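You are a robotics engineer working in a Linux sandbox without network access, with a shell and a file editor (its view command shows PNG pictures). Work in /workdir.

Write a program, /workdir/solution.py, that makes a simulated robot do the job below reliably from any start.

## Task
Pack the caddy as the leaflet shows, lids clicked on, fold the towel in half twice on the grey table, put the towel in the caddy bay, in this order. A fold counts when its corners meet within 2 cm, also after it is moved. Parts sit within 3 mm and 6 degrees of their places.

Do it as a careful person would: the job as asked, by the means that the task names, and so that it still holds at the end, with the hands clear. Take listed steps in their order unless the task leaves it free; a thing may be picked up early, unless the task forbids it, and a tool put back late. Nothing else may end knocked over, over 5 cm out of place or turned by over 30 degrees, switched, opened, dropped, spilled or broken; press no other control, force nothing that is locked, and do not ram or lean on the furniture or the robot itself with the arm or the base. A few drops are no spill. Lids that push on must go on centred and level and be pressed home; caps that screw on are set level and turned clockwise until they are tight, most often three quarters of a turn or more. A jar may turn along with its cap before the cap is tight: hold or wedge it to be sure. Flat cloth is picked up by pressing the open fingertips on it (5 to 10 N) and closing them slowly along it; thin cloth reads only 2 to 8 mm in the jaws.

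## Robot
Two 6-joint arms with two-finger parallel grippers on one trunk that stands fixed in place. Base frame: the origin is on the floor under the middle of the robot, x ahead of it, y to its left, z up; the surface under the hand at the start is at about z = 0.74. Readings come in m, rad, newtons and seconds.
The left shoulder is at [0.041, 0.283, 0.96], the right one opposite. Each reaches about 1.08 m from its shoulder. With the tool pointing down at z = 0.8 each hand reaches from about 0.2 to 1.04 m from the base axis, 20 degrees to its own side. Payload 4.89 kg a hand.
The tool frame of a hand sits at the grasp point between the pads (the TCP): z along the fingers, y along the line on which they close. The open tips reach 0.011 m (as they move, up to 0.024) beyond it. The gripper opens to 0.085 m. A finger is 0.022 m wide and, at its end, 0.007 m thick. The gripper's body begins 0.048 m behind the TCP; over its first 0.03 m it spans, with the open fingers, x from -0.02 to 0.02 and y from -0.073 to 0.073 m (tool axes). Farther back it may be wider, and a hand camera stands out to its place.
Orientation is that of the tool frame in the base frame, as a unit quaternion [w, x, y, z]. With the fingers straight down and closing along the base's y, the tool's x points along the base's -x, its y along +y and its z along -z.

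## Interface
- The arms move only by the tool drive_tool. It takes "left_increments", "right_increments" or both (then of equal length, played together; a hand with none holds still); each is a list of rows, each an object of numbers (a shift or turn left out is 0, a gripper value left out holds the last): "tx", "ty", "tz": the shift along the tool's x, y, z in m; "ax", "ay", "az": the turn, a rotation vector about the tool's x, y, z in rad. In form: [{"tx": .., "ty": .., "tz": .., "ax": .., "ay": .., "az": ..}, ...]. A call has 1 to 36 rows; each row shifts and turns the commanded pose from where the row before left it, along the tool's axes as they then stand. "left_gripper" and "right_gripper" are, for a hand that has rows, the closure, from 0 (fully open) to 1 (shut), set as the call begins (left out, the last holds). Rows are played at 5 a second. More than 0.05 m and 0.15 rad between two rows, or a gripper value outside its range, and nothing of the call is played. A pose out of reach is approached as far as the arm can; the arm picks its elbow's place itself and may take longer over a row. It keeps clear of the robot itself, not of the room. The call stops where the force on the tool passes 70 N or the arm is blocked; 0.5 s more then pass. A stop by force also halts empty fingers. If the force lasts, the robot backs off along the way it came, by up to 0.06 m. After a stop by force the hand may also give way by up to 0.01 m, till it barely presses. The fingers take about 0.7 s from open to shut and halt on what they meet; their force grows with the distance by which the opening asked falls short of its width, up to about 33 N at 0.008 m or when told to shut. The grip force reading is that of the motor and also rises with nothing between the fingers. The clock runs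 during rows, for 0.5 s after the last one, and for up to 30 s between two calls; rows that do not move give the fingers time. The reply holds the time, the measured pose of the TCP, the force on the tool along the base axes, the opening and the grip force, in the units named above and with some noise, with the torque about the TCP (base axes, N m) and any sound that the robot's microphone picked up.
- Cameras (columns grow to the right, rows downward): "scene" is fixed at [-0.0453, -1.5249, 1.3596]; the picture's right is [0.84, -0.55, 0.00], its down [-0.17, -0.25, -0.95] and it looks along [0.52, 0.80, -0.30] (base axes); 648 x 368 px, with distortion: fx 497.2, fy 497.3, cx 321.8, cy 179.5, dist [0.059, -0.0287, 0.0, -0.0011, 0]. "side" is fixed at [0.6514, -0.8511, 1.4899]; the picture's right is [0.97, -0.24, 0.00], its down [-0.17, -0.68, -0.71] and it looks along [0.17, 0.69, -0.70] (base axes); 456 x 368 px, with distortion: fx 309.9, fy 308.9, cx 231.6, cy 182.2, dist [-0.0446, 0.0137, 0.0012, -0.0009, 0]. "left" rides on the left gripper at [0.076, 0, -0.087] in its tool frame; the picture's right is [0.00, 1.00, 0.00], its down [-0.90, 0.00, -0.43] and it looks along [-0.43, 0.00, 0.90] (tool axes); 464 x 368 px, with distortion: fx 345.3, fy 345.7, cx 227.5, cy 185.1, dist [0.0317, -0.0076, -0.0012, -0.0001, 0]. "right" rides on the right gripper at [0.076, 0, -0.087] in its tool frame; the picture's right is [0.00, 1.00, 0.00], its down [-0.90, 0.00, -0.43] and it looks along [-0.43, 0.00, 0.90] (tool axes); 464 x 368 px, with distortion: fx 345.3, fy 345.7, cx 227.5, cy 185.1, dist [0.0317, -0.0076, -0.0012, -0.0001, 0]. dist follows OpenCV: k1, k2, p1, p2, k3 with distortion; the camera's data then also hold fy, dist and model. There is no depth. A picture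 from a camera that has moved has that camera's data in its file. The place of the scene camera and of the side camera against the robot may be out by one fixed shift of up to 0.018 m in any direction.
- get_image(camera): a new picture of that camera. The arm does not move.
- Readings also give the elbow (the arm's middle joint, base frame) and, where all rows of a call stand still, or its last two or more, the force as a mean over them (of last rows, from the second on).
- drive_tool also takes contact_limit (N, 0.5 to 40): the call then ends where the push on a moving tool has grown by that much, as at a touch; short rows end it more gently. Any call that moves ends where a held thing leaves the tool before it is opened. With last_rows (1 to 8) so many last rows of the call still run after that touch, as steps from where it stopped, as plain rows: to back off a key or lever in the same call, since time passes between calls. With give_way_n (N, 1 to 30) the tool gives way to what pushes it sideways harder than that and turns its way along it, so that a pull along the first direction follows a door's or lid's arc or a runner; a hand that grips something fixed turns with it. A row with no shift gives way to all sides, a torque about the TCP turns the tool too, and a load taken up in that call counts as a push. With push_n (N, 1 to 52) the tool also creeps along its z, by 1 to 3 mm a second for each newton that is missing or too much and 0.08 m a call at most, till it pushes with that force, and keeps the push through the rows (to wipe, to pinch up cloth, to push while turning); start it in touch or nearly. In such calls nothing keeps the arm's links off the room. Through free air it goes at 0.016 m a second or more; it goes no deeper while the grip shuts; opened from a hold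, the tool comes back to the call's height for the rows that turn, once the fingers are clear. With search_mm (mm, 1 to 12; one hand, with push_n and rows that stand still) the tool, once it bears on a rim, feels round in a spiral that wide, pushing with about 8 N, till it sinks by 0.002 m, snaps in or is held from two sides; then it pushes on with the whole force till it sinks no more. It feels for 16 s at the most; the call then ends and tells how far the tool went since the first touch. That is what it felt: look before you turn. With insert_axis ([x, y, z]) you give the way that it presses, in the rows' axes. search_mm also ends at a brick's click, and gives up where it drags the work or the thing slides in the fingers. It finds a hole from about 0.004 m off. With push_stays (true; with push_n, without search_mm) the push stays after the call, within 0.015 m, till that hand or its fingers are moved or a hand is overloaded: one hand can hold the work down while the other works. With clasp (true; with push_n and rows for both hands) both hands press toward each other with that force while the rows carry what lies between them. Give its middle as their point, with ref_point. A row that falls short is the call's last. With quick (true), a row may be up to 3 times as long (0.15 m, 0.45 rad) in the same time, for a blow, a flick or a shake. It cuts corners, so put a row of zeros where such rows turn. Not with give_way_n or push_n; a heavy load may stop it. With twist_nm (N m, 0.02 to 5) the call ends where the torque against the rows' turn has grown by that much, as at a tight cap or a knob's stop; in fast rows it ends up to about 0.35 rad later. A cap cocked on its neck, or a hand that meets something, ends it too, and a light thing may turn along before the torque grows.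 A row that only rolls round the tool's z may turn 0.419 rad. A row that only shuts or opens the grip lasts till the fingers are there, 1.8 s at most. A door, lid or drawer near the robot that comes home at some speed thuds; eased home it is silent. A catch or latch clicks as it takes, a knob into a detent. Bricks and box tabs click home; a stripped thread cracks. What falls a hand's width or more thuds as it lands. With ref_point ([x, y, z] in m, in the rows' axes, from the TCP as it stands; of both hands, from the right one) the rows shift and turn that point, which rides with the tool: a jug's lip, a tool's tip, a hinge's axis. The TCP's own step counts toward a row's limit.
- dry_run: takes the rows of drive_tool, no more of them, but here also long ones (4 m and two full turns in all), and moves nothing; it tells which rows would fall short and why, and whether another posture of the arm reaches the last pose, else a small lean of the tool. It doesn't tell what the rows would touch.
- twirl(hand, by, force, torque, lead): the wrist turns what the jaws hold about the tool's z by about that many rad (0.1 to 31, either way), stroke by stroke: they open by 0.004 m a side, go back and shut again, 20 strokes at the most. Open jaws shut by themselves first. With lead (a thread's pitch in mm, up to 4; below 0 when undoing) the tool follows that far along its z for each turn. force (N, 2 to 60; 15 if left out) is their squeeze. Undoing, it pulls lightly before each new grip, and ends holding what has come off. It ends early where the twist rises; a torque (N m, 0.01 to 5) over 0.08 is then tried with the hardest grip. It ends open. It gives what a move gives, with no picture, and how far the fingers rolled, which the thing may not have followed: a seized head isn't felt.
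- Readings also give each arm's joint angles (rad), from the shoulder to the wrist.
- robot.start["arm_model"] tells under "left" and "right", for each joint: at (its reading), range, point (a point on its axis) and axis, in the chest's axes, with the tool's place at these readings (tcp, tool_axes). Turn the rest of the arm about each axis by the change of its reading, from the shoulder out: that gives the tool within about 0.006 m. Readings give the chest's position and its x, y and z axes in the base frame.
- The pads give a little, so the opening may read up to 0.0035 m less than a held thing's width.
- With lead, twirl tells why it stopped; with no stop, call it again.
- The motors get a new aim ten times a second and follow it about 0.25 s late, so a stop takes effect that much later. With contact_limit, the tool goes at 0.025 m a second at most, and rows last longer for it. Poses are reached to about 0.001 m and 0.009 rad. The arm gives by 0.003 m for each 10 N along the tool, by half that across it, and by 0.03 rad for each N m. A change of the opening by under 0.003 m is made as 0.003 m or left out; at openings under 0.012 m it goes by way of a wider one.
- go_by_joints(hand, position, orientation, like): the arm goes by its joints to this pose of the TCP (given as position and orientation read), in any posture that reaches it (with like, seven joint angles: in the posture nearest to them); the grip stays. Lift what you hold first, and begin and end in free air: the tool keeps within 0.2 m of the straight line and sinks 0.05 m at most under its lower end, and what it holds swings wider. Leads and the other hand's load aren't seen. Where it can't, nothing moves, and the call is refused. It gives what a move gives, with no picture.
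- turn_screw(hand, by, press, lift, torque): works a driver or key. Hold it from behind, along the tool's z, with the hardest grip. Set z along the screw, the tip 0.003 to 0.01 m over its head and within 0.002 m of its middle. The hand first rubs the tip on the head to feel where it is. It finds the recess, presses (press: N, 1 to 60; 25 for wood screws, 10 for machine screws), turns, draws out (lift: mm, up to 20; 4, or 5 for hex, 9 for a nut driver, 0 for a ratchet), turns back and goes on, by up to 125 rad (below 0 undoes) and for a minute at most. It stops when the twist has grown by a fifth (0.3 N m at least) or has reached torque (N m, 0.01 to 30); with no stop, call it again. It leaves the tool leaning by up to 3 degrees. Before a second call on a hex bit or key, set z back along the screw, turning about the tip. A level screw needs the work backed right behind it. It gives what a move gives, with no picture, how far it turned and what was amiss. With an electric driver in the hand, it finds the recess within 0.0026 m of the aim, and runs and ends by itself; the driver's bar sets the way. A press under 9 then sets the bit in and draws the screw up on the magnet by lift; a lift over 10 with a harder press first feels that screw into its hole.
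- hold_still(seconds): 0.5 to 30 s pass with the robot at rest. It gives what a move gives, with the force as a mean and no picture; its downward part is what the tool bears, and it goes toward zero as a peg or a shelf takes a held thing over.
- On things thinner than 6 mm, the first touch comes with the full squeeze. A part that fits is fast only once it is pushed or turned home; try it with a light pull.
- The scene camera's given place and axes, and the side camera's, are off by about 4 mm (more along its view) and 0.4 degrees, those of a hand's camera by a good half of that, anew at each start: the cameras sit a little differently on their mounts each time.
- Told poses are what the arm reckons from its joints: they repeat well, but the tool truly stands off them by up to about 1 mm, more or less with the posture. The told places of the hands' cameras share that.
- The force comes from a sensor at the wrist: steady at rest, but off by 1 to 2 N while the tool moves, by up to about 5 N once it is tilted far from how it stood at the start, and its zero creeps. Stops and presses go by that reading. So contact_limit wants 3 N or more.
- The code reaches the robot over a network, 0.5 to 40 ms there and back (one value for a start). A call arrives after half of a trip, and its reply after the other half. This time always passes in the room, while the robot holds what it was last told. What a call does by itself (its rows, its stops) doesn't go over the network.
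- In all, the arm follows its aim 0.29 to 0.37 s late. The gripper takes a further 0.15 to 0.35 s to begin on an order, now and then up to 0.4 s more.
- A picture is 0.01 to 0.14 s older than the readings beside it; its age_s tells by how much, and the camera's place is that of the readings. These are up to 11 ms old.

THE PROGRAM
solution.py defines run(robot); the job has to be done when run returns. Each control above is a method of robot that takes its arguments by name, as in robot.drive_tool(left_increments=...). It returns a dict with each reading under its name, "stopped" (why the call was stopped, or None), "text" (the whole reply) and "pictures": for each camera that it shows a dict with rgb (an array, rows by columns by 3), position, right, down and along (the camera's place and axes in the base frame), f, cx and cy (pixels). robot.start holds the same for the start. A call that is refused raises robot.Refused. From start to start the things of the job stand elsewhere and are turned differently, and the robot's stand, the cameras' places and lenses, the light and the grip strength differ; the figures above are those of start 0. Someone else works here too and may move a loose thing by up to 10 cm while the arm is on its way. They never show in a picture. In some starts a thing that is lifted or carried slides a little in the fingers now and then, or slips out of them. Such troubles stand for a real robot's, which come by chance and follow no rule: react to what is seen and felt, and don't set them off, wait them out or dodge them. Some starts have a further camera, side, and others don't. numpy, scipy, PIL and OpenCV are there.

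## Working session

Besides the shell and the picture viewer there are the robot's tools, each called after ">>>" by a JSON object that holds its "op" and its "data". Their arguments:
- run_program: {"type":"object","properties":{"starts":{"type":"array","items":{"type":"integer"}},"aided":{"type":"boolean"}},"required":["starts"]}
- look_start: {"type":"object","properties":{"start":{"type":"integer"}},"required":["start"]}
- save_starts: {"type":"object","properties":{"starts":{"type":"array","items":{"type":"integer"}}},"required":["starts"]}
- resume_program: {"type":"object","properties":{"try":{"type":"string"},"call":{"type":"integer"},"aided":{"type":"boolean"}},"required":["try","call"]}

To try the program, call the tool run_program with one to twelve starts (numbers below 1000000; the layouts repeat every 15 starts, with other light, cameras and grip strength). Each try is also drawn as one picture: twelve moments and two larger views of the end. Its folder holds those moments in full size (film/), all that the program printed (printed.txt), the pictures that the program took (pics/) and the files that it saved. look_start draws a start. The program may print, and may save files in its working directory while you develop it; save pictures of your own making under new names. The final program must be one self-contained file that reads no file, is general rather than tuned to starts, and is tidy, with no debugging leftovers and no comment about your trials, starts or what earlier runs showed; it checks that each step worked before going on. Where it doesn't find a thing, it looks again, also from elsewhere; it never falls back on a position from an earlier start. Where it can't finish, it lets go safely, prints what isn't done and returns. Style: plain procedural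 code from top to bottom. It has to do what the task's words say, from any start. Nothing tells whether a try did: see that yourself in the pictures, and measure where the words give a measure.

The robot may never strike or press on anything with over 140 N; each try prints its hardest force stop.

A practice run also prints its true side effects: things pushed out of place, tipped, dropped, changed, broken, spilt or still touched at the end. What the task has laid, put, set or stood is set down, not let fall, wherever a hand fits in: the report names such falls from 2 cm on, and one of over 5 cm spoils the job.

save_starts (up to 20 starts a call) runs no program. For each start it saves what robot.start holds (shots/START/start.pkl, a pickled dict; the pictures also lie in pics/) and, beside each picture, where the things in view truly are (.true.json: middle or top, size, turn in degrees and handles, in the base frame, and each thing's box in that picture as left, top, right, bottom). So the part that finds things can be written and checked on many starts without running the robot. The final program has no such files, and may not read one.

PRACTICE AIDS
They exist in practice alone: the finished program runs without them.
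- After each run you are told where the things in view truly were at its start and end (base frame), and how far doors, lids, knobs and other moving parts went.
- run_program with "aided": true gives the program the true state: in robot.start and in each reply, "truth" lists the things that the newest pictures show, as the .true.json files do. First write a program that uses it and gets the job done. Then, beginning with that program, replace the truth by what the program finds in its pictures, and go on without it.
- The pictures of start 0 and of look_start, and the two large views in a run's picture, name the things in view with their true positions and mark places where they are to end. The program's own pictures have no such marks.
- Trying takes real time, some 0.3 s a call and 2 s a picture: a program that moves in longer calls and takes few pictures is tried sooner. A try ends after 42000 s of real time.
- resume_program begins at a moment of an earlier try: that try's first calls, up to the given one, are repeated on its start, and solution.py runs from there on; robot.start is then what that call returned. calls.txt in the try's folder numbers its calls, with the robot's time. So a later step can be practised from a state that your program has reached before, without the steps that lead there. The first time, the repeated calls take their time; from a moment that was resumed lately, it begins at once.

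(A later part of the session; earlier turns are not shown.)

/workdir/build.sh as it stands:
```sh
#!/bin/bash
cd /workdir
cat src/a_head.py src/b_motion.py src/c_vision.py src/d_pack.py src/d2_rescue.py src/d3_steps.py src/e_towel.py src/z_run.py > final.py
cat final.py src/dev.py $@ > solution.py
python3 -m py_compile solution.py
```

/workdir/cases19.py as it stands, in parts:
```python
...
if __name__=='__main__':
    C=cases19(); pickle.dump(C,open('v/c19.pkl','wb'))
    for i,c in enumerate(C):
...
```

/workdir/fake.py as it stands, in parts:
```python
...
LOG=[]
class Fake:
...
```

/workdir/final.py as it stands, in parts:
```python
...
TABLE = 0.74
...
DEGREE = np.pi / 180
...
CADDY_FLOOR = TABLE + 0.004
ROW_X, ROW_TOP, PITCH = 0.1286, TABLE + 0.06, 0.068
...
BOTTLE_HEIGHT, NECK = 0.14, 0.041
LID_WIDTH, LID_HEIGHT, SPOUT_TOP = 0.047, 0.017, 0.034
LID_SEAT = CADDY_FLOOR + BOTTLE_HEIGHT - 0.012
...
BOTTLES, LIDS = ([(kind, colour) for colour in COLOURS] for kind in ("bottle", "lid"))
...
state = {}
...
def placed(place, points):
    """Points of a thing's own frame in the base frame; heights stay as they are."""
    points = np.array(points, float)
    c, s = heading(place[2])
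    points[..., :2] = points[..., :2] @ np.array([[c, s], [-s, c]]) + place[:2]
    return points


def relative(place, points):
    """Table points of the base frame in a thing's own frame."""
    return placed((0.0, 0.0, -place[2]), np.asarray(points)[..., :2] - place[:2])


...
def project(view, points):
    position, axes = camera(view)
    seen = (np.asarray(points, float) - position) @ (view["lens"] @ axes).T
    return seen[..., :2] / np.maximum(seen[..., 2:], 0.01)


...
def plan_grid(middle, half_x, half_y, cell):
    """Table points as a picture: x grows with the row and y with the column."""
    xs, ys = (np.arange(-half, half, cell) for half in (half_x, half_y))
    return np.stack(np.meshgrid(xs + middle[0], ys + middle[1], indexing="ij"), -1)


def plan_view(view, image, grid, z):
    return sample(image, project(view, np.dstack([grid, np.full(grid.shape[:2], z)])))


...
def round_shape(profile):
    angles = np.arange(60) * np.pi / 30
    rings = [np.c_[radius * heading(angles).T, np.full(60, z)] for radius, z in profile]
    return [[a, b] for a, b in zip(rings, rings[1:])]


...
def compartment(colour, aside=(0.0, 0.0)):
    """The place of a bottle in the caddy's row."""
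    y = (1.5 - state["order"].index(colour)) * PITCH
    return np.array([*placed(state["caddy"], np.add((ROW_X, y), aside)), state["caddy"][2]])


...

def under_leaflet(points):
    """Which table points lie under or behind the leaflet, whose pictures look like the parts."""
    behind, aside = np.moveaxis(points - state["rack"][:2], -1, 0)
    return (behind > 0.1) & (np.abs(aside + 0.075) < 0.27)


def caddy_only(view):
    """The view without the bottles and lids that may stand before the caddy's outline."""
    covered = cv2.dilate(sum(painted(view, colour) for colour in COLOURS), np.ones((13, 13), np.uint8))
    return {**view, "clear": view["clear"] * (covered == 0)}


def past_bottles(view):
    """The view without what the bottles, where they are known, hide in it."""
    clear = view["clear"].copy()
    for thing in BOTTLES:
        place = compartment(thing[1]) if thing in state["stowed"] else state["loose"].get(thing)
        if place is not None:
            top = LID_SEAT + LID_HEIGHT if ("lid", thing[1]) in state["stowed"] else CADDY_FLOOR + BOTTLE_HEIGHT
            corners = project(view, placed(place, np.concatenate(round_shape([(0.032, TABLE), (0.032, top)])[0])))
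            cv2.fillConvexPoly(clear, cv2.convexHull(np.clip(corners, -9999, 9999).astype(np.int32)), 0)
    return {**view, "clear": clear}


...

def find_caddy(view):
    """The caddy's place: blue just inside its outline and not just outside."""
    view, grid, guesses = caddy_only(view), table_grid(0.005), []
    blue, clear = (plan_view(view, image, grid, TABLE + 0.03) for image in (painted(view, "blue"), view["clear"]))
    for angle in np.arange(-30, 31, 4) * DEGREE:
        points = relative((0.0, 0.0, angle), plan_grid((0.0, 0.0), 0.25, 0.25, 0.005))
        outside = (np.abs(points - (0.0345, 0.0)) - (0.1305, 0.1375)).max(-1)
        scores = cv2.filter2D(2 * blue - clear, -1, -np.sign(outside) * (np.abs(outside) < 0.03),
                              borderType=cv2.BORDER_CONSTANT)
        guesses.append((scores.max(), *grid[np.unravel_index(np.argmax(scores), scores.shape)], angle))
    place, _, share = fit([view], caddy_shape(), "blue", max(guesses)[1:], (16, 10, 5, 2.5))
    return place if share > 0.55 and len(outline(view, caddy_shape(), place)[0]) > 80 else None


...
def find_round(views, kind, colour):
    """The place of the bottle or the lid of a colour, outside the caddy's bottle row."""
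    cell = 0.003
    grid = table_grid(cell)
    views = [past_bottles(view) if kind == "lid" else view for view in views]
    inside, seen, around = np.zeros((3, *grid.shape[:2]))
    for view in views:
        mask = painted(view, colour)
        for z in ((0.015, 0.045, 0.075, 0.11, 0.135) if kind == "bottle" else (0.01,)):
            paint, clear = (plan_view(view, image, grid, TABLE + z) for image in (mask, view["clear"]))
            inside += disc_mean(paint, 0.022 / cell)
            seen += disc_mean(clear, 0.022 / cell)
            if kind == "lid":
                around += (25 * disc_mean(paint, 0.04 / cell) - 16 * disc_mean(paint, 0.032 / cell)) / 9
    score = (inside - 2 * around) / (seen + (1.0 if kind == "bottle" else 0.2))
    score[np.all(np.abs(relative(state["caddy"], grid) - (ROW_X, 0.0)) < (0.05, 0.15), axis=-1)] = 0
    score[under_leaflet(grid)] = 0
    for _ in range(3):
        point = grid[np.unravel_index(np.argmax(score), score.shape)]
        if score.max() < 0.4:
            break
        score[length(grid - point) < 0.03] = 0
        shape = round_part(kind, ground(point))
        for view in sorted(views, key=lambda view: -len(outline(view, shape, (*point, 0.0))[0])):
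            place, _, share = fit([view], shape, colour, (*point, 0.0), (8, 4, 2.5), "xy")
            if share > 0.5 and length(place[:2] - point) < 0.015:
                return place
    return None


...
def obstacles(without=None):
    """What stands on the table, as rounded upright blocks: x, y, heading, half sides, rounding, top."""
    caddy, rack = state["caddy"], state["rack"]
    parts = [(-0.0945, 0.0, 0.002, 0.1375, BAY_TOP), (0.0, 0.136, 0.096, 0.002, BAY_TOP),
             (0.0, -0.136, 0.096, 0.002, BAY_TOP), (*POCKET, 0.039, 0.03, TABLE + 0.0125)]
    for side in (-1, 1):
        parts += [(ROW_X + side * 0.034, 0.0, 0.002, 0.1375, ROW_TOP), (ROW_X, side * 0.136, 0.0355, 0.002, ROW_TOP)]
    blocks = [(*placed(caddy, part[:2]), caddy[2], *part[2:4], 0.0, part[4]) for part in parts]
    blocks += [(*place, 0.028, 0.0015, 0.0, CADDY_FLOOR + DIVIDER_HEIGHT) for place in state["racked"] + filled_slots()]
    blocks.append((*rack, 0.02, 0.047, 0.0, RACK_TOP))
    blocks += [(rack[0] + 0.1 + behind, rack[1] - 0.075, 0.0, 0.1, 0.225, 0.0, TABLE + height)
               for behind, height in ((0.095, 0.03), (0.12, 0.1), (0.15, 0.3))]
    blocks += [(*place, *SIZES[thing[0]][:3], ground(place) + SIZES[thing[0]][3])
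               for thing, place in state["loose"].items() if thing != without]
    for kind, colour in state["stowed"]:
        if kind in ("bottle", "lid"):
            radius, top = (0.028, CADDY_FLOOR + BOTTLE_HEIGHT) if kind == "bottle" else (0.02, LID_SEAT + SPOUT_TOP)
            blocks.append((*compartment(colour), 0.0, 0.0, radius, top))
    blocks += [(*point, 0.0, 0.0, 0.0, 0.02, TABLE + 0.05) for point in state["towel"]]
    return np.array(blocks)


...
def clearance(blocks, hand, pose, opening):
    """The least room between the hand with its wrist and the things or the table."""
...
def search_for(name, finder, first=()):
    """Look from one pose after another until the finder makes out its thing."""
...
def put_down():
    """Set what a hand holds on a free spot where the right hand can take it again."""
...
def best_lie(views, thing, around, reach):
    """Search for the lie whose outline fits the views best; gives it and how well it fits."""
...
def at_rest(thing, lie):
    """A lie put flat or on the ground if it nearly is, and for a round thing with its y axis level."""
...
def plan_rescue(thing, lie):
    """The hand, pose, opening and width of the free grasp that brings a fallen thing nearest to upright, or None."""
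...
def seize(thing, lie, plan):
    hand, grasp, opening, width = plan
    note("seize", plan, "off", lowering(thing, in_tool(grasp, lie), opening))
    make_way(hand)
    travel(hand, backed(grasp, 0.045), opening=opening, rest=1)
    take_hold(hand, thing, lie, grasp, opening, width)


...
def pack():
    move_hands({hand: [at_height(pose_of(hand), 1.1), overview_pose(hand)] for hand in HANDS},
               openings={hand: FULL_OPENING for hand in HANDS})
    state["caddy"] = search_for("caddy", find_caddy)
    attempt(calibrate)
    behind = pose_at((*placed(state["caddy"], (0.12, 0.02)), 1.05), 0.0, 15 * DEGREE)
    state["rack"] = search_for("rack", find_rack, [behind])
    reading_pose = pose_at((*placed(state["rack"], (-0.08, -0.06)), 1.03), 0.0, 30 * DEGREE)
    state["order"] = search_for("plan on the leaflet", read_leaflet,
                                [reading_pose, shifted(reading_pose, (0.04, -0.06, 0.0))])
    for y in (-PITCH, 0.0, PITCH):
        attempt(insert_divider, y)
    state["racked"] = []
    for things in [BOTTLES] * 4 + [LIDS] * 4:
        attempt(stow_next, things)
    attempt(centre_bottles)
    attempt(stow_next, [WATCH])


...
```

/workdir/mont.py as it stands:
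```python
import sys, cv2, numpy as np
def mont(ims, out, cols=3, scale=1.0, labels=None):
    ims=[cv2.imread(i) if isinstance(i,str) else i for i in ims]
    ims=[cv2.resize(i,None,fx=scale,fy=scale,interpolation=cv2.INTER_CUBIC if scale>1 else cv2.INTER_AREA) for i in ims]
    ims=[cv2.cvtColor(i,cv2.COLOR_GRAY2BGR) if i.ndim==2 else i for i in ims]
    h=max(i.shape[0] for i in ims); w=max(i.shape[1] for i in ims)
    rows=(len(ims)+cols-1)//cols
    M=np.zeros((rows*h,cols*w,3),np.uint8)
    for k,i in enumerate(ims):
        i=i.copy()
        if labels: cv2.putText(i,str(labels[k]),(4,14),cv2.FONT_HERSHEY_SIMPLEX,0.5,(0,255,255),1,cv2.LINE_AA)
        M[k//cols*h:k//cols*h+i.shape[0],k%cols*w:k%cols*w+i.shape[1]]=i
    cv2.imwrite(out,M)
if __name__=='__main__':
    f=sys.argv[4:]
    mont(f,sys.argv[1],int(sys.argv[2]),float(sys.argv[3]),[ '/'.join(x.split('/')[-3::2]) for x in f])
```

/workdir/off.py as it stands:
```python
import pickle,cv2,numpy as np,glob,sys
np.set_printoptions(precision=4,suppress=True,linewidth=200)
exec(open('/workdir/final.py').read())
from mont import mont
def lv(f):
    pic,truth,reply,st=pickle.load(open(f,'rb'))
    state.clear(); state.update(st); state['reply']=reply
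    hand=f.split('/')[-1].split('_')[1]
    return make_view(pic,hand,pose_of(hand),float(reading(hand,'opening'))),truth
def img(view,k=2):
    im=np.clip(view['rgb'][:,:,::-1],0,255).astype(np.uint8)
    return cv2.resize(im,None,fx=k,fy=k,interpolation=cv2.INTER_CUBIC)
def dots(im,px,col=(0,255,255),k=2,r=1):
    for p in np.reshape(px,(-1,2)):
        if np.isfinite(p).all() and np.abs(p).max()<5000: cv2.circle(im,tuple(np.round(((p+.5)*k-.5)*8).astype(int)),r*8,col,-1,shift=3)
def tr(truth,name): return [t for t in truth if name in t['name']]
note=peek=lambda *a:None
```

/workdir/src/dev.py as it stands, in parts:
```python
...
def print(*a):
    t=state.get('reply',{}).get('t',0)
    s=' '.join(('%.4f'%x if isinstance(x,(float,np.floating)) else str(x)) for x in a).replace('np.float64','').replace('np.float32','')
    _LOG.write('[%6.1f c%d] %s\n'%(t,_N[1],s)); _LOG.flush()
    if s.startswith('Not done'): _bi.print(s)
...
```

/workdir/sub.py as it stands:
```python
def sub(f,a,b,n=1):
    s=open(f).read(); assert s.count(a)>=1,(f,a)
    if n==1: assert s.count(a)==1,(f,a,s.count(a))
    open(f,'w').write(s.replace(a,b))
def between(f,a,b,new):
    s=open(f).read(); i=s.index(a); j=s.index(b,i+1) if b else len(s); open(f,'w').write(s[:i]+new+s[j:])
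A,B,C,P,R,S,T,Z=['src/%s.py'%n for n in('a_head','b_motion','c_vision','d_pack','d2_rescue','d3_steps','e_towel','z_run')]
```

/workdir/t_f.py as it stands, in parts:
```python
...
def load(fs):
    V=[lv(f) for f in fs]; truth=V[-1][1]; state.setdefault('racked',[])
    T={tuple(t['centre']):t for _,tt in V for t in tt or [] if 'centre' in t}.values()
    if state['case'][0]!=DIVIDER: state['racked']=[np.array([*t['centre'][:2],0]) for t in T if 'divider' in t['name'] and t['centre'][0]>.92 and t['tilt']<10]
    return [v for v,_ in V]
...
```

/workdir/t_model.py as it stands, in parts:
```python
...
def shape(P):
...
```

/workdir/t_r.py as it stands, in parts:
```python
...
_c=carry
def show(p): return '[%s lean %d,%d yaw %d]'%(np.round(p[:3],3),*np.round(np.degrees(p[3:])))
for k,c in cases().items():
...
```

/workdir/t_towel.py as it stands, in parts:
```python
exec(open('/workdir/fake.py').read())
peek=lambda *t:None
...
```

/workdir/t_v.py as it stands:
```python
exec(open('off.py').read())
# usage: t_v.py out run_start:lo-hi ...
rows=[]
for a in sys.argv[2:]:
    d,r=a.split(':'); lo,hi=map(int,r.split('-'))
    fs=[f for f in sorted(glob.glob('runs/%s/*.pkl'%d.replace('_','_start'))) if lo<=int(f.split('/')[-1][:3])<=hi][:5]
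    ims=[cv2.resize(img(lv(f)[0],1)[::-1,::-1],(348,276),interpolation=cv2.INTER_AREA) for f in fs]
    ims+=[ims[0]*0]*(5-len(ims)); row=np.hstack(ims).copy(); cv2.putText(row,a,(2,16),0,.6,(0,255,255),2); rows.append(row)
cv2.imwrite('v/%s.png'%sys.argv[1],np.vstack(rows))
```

View /workdir/v/a.png

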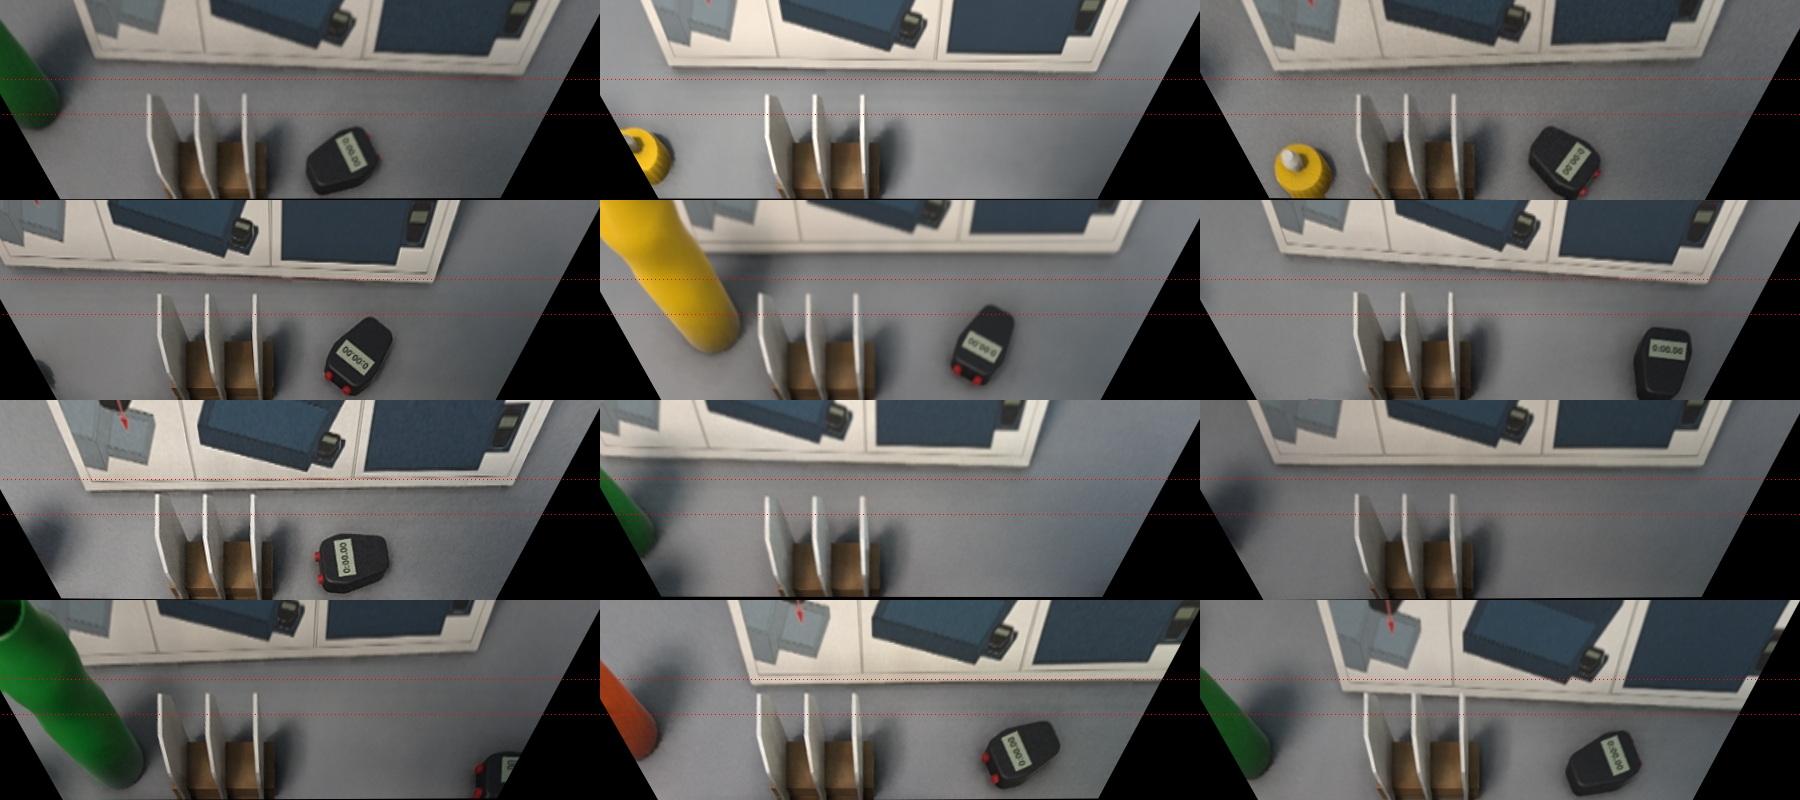

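```bash
cd /workdir && for f in runs/01[0-9]_start*/log.txt; do sed '/PACKED/q' $f | grep -E "left the tool" | sed "s|^|$(echo $f | cut -c6-16) |" | cut -c1-130; done | head -50; ls runs | cut -c1-3 | uniq -c | tr '\n' ' '
```

```text
012_start12 [ 228.1 c133]    ! move<carry<stow_bottle ['stopped in row 25 (right hand): the held thing left the tool; the commande
012_start17 [ 296.2 c179]    ! move<carry<stow_bottle ['stopped in row 9 (right hand): the held thing left the tool; the commanded
012_start17 [ 348.8 c212]    ! move<carry<click_lid ['stopped in row 8 (right hand): the held thing left the tool; the commanded p
012_start17 [ 410.7 c250]    ! move<carry<click_lid ['stopped in row 10 (right hand): the held thing left the tool; the commanded 
012_start17 [ 528.5 c322]    ! wait<set_jaws<press_lid<click_lid ['stopped in row 1 (right hand): the held thing left the tool; th
012_start17 [ 529.4 c323]    ! feel<press_lid<click_lid ['stopped in row 1 (right hand): the held thing left the tool; the command
012_start19 [ 298.9 c180]    ! move<carry<stow_bottle ['stopped in row 33 (right hand): the held thing left the tool; the commande
012_start21 [  40.5 c27]    ! move<pick_divider<insert_divider ['stopped in row 5 (right hand): the held thing left the tool; the 
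014_start27 [ 307.2 c178]    ! move<carry<click_lid ['stopped in row 29 (right hand): the held thing left the tool; the commanded 
014_start29 [  38.9 c25]    ! move<insert_divider ['stopped in row 7 (right hand): the held thing left the tool; the commanded pos
014_start31 [  99.6 c65]    ! move<insert_divider ['stopped in row 7 (right hand): the held thing left the tool; the commanded pos
014_start31 [ 207.0 c126]    ! move<carry<stow_bottle ['stopped in row 31 (right hand): the held thing left the tool; the commande
014_start32 [ 348.3 c194]    ! wait<set_jaws<press_lid<click_lid ['stopped in row 1 (right hand): the held thing left the tool; th
014_start32 [ 459.4 c256]    ! move<carry<put_down<fetch ['stopped in row 9 (right hand): the held thing left the tool; the comman
015_start40 [ 352.6 c201]    ! press_lid<click_lid ['stopped in row 1 (right hand): the held thing left the tool; the commanded po
015_start40 [ 579.6 c330]    ! move<carry<stow_watch ['stopped in row 17 (right hand): the held thing left the tool; the commanded
015_start41 [ 518.0 c299]    ! move<carry<stow_watch ['stopped in row 5 (right hand): the held thing left the tool; the commanded 
015_start44 [ 478.7 c286]    ! wait<press_lid<click_lid ['heard: snap', 'stopped in row 4 (right hand): the held thing left the to
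015_start45 [ 171.0 c103]    ! move<carry<stow_bottle ['stopped in row 21 (right hand): the held thing left the tool; the commande
015_start47 [ 242.0 c147]    ! move<carry<stow_bottle ['stopped in row 13 (right hand): the held thing left the tool; the commande
016_start51 [  67.5 c44]    ! move<pick_divider<insert_divider ['stopped in row 5 (right hand): the held thing left the tool; the 
016_start51 [ 153.6 c96]    ! move<carry<stow_bottle ['stopped in row 5 (right hand): the held thing left the tool; the commanded 
016_start51 [ 265.0 c157]    ! wait<set_jaws<close_on<pick ['stopped in row 1 (left hand): the held thing left the tool; the comma
016_start54 [  35.6 c24]    ! move<pick_divider<insert_divider ['stopped in row 5 (right hand): the held thing left the tool; the 
017_start63 [ 115.4 c69]    ! move<cut<m<carry ['stops so far: 1, the hardest at 70 N', 'stopped in row 15 (right hand): the held 
017_start66 [ 143.4 c91]    ! move<cut<m<carry ['stopped in row 8 (right hand): the held thing left the tool; the commanded pose i
017_start67 [ 133.1 c91]    ! move<carry<put_down<fetch ['stopped in row 5 (right hand): the held thing left the tool; the command
017_start71 [ 300.5 c183]    ! move<cut<m<carry ['stopped in row 6 (right hand): the held thing left the tool; the commanded pose 
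017_start71 [ 312.5 c189]    ! move<cut<m<carry ['stopped in row 11 (right hand): the held thing left the tool; the commanded pose
019_start74 [ 342.5 c181]    ! move<move<carry<stow_bottle ['stopped in row 27 (right hand): the held thing left the tool; the com
019_start76 [ 237.5 c142]    ! move<move<carry<stow_bottle ['stopped in row 9 (right hand): the held thing left the tool; the comm
019_start78 [  43.8 c27]    ! move<move<pick_divider<insert_divider ['stopped in row 5 (right hand): the held thing left the tool;
019_start82 [ 293.4 c164]    ! move<move<carry<click_lid ['stopped in row 8 (right hand): the held thing left the tool; the comman
019_start83 [  40.3 c25]    ! move<move<pick_divider<insert_divider ['stopped in row 5 (right hand): the held thing left the tool;
019_start83 [ 531.8 c256]    ! move<move<carry<stow_bottle ['stopped in row 17 (right hand): the held thing left the tool; the com
      1 002       4 003       4 005      12 006      12 007      12 008      12 009       1 010       1 011      12 012       1 013      12 014      12 015      12 016      12 017       1 018      12 019       1 020 
```

```bash
cd /workdir && python3 t_v.py a 019_75:83-92 019_75:119-128 019_75:241-250 019_78:463-472 019_73:155-164
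```

```text
(no output)
```

View /workdir/v/a.png

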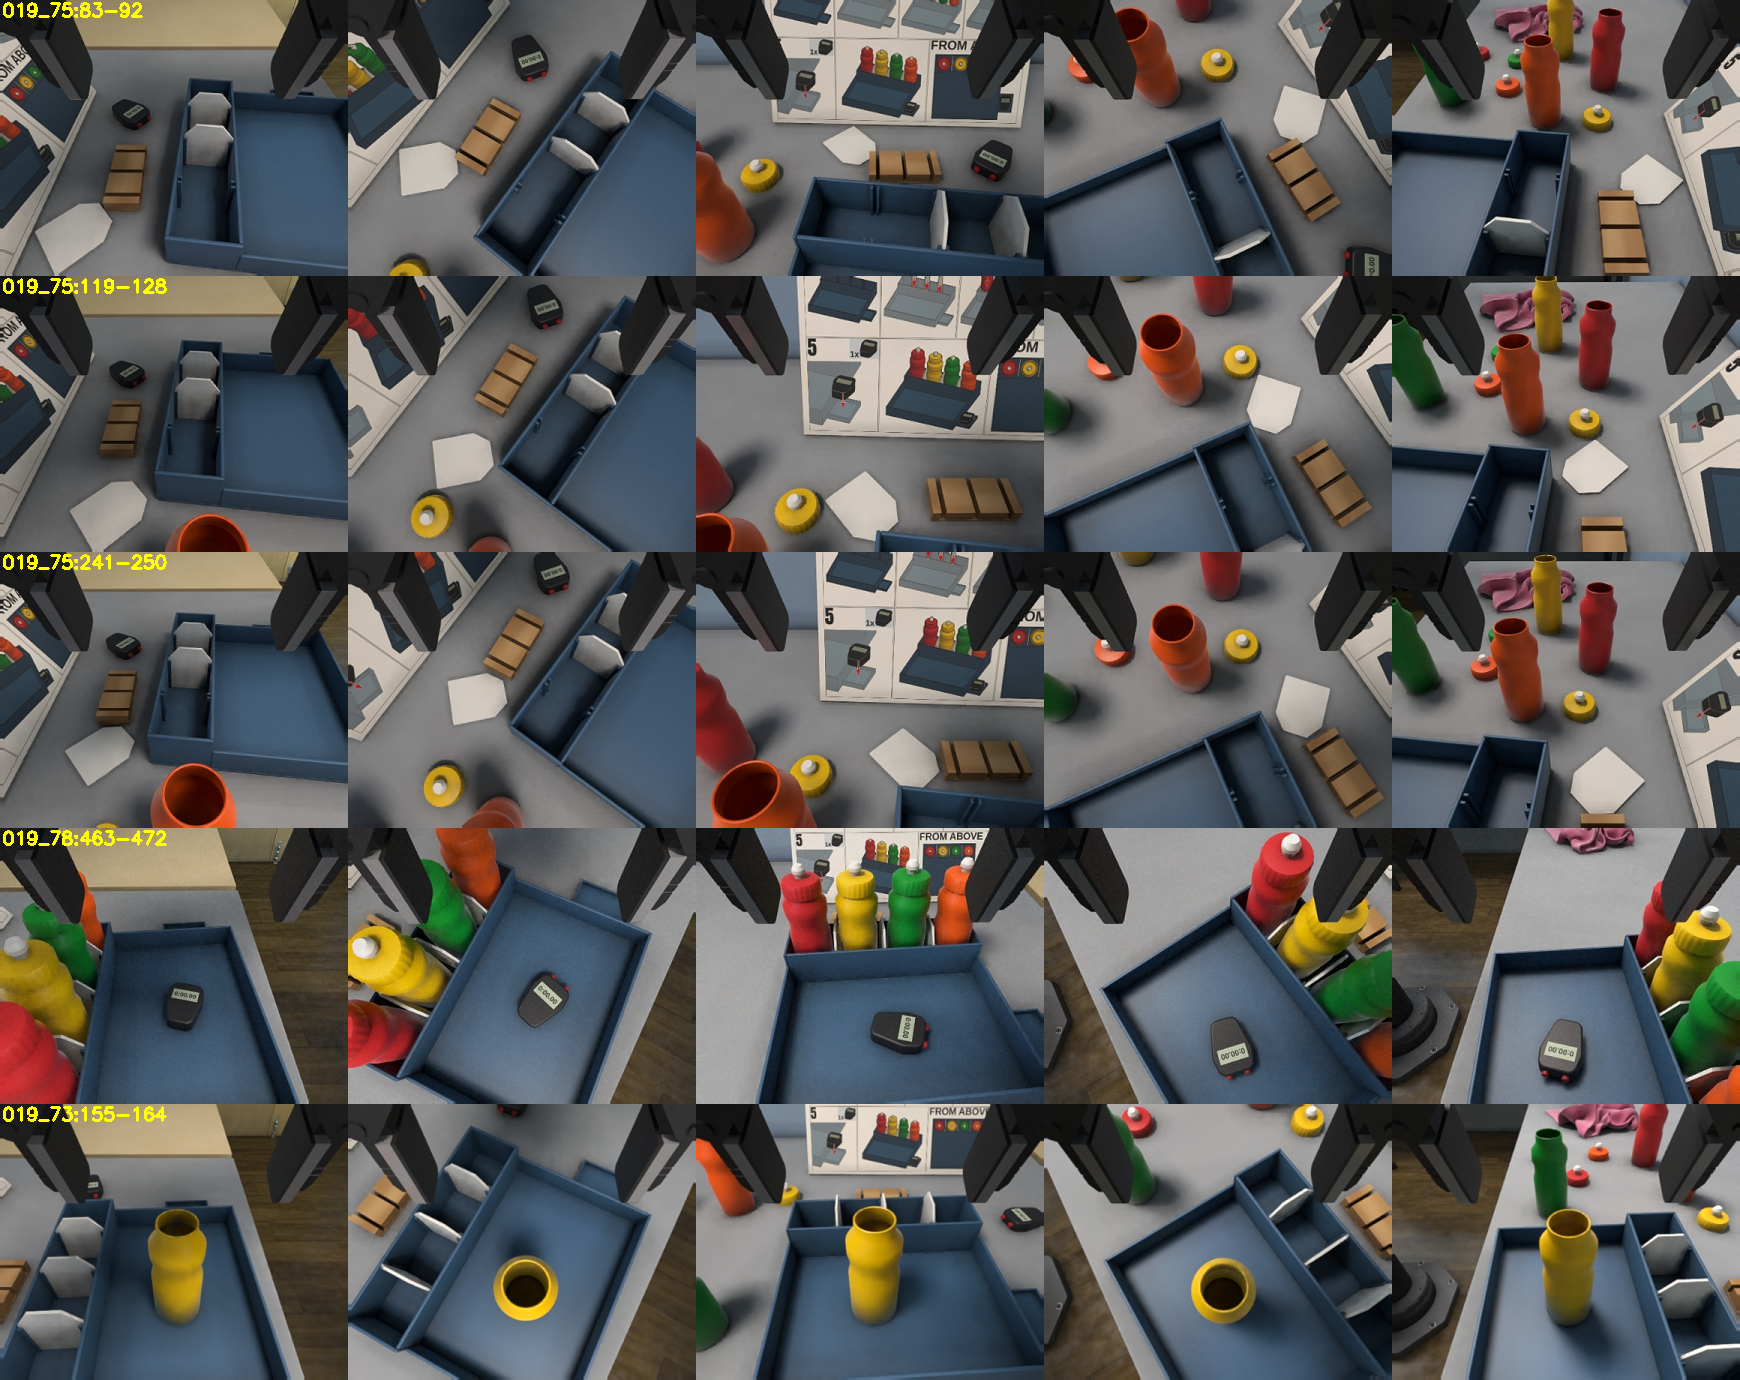

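```bash
cd /workdir && cat > t_cm.py <<'EOF'
import glob,pickle,sys,numpy as np
for d in sorted(glob.glob('runs/%s_start*'%sys.argv[1])):
    last=None; lf=None
    for f in sorted(glob.glob(d+'/*.pkl'),key=lambda f:int(f.split('/')[-1].split('_')[0])):
        t=[x for x in pickle.load(open(f,'rb'))[1] or [] if x['name']=='training caddy']
        if not t: continue
        c=np.array([*t[0]['centre'][:2],t[0]['yaw']/1000])
        if last is not None and np.abs(c-last).max()>.0015: print(d[-2:],lf,'->',f.split('/')[-1],((c-last)*1000).round())
        last=c; lf=f.split('/')[-1]
EOF
python3 t_cm.py 019; python3 t_cm.py 016
```

```text
72 088_right_insert_divider.pkl -> 098_right_view_from.pkl [-2.  0.  0.]
73 122_right_view_from.pkl -> 135_right_view_from.pkl [ -2. -15.   1.]
75 364_right_view_from.pkl -> 375_right_view_from.pkl [ -3. -12.   1.]
76 048_right_insert_divider.pkl -> 057_right_view_from.pkl [-2.  0.  0.]
78 062_right_insert_divider.pkl -> 069_right_view_from.pkl [-2.  0.  0.]
78 412_right_view_from.pkl -> 422_right_view_from.pkl [ -2. -16.   2.]
80 064_right_insert_divider.pkl -> 071_left_locate.pkl [-2.  0.  0.]
82 275_right_view_from.pkl -> 289_right_view_from.pkl [ -2. -14.   2.]
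48 045_right_insert_divider.pkl -> 055_right_racked_dividers.pkl [-2.  1.  0.]
49 049_right_insert_divider.pkl -> 059_right_racked_dividers.pkl [-2.  0.  0.]
56 027_right_insert_divider.pkl -> 034_right_racked_dividers.pkl [-2.  0.  0.]
58 029_right_insert_divider.pkl -> 039_right_racked_dividers.pkl [-2.  0.  0.]
58 047_right_insert_divider.pkl -> 055_right_racked_dividers.pkl [-1.  2.  0.]
58 341_right_stow_watch.pkl -> 350_right_stow_watch.pkl [0. 2. 0.]
```

```bash
cd /workdir && cat > t_pd.py <<'EOF'
exec(open('/workdir/fake.py').read())
import pickle
C=pickle.load(open('v/c19.pkl','rb'))
exec(open('off.py').read().split("from mont import mont")[1].split('def img')[0])
def show(p): return '[%s lean %d,%d yaw %d]'%(np.round(p[:3],3),*np.round(np.degrees(p[3:])))
for i in map(int,sys.argv[1].split(',')):
    c=C[i]; V=[lv(f)[0] for f in c['files']]; thing=c['thing']; state.setdefault('tried',[]); state.setdefault('leaflet',np.array([state['rack'][0]+.1,state['rack'][1]-.075,0]))
    lie=at_rest(thing,best_lie(V,thing,c['found'],.12)[0]); robot=Fake(); state.update(robot=robot,reply=robot.start); grips=lambda h,w:True
    plan=plan_rescue(thing,lie); print(c['run'],thing,lie[:3,3],plan and show(plan[1]),'caddy',state['caddy'])
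    if not plan: continue
    seize(thing,lie,plan); LOG.clear(); o=state['held']['opening']; put_down(); B=obstacles(thing)
    for h,p,held in LOG[-16:]: print('   ',show(p),round(clearance(B,h,p,o),4),held)
EOF
python3 t_pd.py 134,50
```

```text
019_start82 ('lid', 'red') [ 0.746 -0.053  0.762] [[ 0.748 -0.058  0.773] lean -11,25 yaw 113] caddy [ 0.74  -0.36   0.004]
    [[ 0.739 -0.331  0.792] lean 3,70 yaw -93] 0.0228 ('lid', 'red')
    [[ 0.739 -0.331  0.792] lean 3,70 yaw -93] 0.0228 ('lid', 'red')
    [[ 0.739 -0.331  0.788] lean 3,70 yaw -93] 0.0195 ('lid', 'red')
    [[ 0.739 -0.331  0.785] lean 3,70 yaw -93] 0.0162 ('lid', 'red')
    [[ 0.739 -0.331  0.781] lean 3,70 yaw -93] 0.0131 ('lid', 'red')
    [[ 0.739 -0.331  0.777] lean 3,70 yaw -93] 0.0099 ('lid', 'red')
    [[ 0.739 -0.331  0.773] lean 3,70 yaw -93] 0.0069 ('lid', 'red')
    [[ 0.739 -0.331  0.77 ] lean 3,70 yaw -93] 0.004 ('lid', 'red')
    [[ 0.739 -0.331  0.766] lean 3,70 yaw -93] 0.0012 ('lid', 'red')
    [[ 0.739 -0.331  0.762] lean 3,70 yaw -93] -0.0017 ('lid', 'red')
    [[ 0.739 -0.331  0.758] lean 3,70 yaw -93] -0.0053 ('lid', 'red')
    [[ 0.739 -0.331  0.754] lean 3,70 yaw -93] -0.0089 ('lid', 'red')
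    [[ 0.739 -0.331  0.754] lean 3,70 yaw -93] -0.0089 None
    [[ 0.739 -0.346  0.76 ] lean 3,70 yaw -93] -0.0127 None
    [[ 0.738 -0.362  0.766] lean 3,70 yaw -93] -0.0112 None
    [[ 0.737 -0.378  0.772] lean 3,70 yaw -93] -0.0039 None
019_start75 ('lid', 'red') [ 0.787 -0.201  0.762] [[ 0.782 -0.206  0.772] lean 20,25 yaw 77] caddy [ 0.729 -0.37  -0.111]
    [[ 0.739 -0.341  0.792] lean 4,70 yaw -94] 0.0125 ('lid', 'red')
    [[ 0.739 -0.341  0.792] lean 4,70 yaw -94] 0.0125 ('lid', 'red')
    [[ 0.739 -0.341  0.788] lean 4,70 yaw -94] 0.0112 ('lid', 'red')
    [[ 0.739 -0.341  0.785] lean 4,70 yaw -94] 0.0104 ('lid', 'red')
    [[ 0.739 -0.341  0.781] lean 4,70 yaw -94] 0.0099 ('lid', 'red')
    [[ 0.739 -0.341  0.777] lean 4,70 yaw -94] 0.0098 ('lid', 'red')
    [[ 0.739 -0.341  0.773] lean 4,70 yaw -94] 0.0076 ('lid', 'red')
    [[ 0.739 -0.341  0.77 ] lean 4,70 yaw -94] 0.0047 ('lid', 'red')
    [[ 0.739 -0.341  0.766] lean 4,70 yaw -94] 0.0018 ('lid', 'red')
    [[ 0.739 -0.341  0.762] lean 4,70 yaw -94] -0.0019 ('lid', 'red')
    [[ 0.739 -0.341  0.758] lean 4,70 yaw -94] -0.0056 ('lid', 'red')
    [[ 0.739 -0.341  0.754] lean 4,70 yaw -94] -0.0093 ('lid', 'red')
    [[ 0.739 -0.341  0.754] lean 4,70 yaw -94] -0.0093 None
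    [[ 0.738 -0.356  0.76 ] lean 4,70 yaw -94] -0.0122 None
    [[ 0.737 -0.372  0.766] lean 4,70 yaw -94] -0.0112 None
    [[ 0.736 -0.388  0.772] lean 4,70 yaw -94] -0.0043 None
```

```bash
cd /workdir && cp -r src src_bak_020 && cat > e1.py <<'EOF'
from sub import *
between(C,'def under_leaflet','def caddy_only','''def under_leaflet(points, margin=0.0):
    """Which table points lie under or behind the leaflet, whose pictures look like the parts."""
    behind, aside = np.moveaxis(relative(state["leaflet"], points), -1, 0)
    return (behind > -margin) & (np.abs(aside) < 0.27)


''')
between(C,'def past_bottles','def find_caddy','''def past(view, solids):
    """The view without what solids, each given by its corners, hide in it."""
    clear = view["clear"].copy()
    for corners in solids:
        cv2.fillConvexPoly(clear, cv2.convexHull(np.clip(project(view, corners), -9999, 9999).astype(np.int32)), 0)
    return {**view, "clear": clear}


def past_bottles(view):
    """The view without what the bottles, where they are known, hide in it."""
    solids = []
    for thing in BOTTLES:
        place = compartment(thing[1]) if thing in state["stowed"] else state["loose"].get(thing)
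        if place is not None:
            top = LID_SEAT + LID_HEIGHT if ("lid", thing[1]) in state["stowed"] else CADDY_FLOOR + BOTTLE_HEIGHT
            solids.append(placed(place, np.concatenate(round_shape([(0.032, TABLE), (0.032, top)])[0])))
    return past(view, solids)


def find_step(view, place, half_x, half_y):
    """How strongly the table plane turns lighter along a line across a place's heading, and where that line is."""
    grid = placed(place, plan_grid((0.0, 0.0), half_x, half_y, 0.0005))
    grey, clear = (plan_view(view, image, grid, TABLE) for image in (view["grey"], view["clear"]))
    steps = np.median(np.log((grey[6:] + 8) / (grey[:-6] + 8)) * (clear[6:] * clear[:-6] > 0.99), 1)
    return steps.max(), *grid[3 + np.argmax(steps), grid.shape[1] // 2], place[2]


def find_table_edge(view):
    """The x of the table's near edge, where the dark floor ends in a view from over the table."""
    return find_step(view, (*(state["caddy"][:2] - (0.2, 0.0)), 0.0), 0.1, 0.2)[1]


def find_leaflet(view):
    """The middle of the leaflet's white lower edge behind the rack, heading away from the robot."""
    middle = state["rack"][:2] + (0.105, -0.075)
    step, *place = max(find_step(view, (*middle, angle), 0.04, 0.13) for angle in np.arange(-8, 9) * DEGREE)
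    return np.array(place) if step > 0.12 else None


''')
sub(C,'''    score[np.all(np.abs(relative(state["caddy"], grid) - (ROW_X, 0.0)) < (0.05, 0.15), axis=-1)] = 0
''','''    if kind == "lid":
        score[np.all(np.abs(relative(state["caddy"], grid) - (ROW_X, 0.0)) < (0.05, 0.15), axis=-1)] = 0
''')
sub(C,'"""The place of the bottle or the lid of a colour, outside the caddy\'s bottle row."""','"""The place of the upright bottle of a colour, or of its lid outside the caddy\'s bottle row."""')
sub(P,'''    blocks += [(rack[0] + 0.1 + behind, rack[1] - 0.075, 0.0, 0.1, 0.225, 0.0, TABLE + height)
               for behind, height in ((0.095, 0.03), (0.12, 0.1), (0.15, 0.3))]
''','''    blocks += [(*placed(leaflet, (0.1 + behind, 0.0)), leaflet[2], 0.1, 0.25, 0.0, TABLE + height)
               for behind, height in ((0.0, 0.03), (0.02, 0.1), (0.05, 0.3))]
''')
sub(P,'caddy, rack = state["caddy"], state["rack"]','caddy, rack, leaflet = state["caddy"], state["rack"], state["leaflet"]')
sub(S,'''    for y in (-PITCH, 0.0, PITCH):
''','''    state["leaflet"] = search_for("leaflet", find_leaflet, [reading_pose, behind])
    for y in (-PITCH, 0.0, PITCH):
''')
EOF
python3 e1.py && ./build.sh && cat > t_u.py <<'EOF'
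exec(open('off.py').read())
ims=[]
for d in sorted(glob.glob('runs/019_start*'))+sorted(glob.glob('runs/016_start*')):
    f=sorted(glob.glob(d+'/017_right*.pkl'))[0]
    v,_=lv(f); r=state['rack']; middle = state["rack"][:2] + (0.105, -0.075)
    b=max(find_step(v, (*middle, angle), 0.04, 0.13) for angle in np.arange(-8, 9) * DEGREE); print(d[-2:],np.round(b,3),end=' | ')
    g=plan_grid((r[0]+.08,r[1]-.075),.1,.3,.002); im=np.clip(plan_view(v,v['rgb'],g,TABLE),0,255).astype(np.uint8)[:,:,::-1].copy()
    im[(np.abs(relative(np.array(b[1:]),g)[...,0])<.001)]=(0,0,255)
    ims.append(im[::-1,::-1])
cv2.imwrite('v/a.png',np.vstack([np.hstack(ims[i:i+4]) for i in range(0,24,4)]))
EOF
python3 t_u.py
```

```text
72 [ 0.436  1.076 -0.341 -0.035] | 73 [ 0.596  1.073 -0.528 -0.017] | 74 [ 0.486  1.077 -0.385  0.035] | 75 [ 0.673  1.065 -0.434 -0.035] | 76 [ 0.456  1.09  -0.482  0.   ] | 77 [ 0.591  1.071 -0.437 -0.07 ] | 78 [ 0.701  1.053 -0.485  0.017] | 79 [ 0.495  1.079 -0.529 -0.017] | 80 [ 0.516  1.077 -0.385  0.   ] | 81 [ 0.609  1.085 -0.382  0.035] | 82 [ 0.649  1.061 -0.434  0.017] | 83 [ 0.566  1.044 -0.478 -0.052] | 48 [ 0.423  1.055 -0.486  0.017] | 49 [ 0.587  1.081 -0.527 -0.035] | 50 [ 0.557  1.078 -0.385  0.017] | 51 [ 0.699  1.084 -0.383  0.035] | 52 [ 0.6    1.061 -0.428  0.017] | 53 [ 0.571  1.044 -0.477 -0.052] | 54 [ 0.633  1.067 -0.534 -0.07 ] | 55 [ 0.513  1.061 -0.387 -0.052] | 56 [ 0.668  1.046 -0.333 -0.035] | 57 [ 0.359  1.075 -0.344 -0.035] | 58 [ 0.428  1.074 -0.527 -0.017] | 59 [ 0.417  1.078 -0.379  0.035] | 
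```

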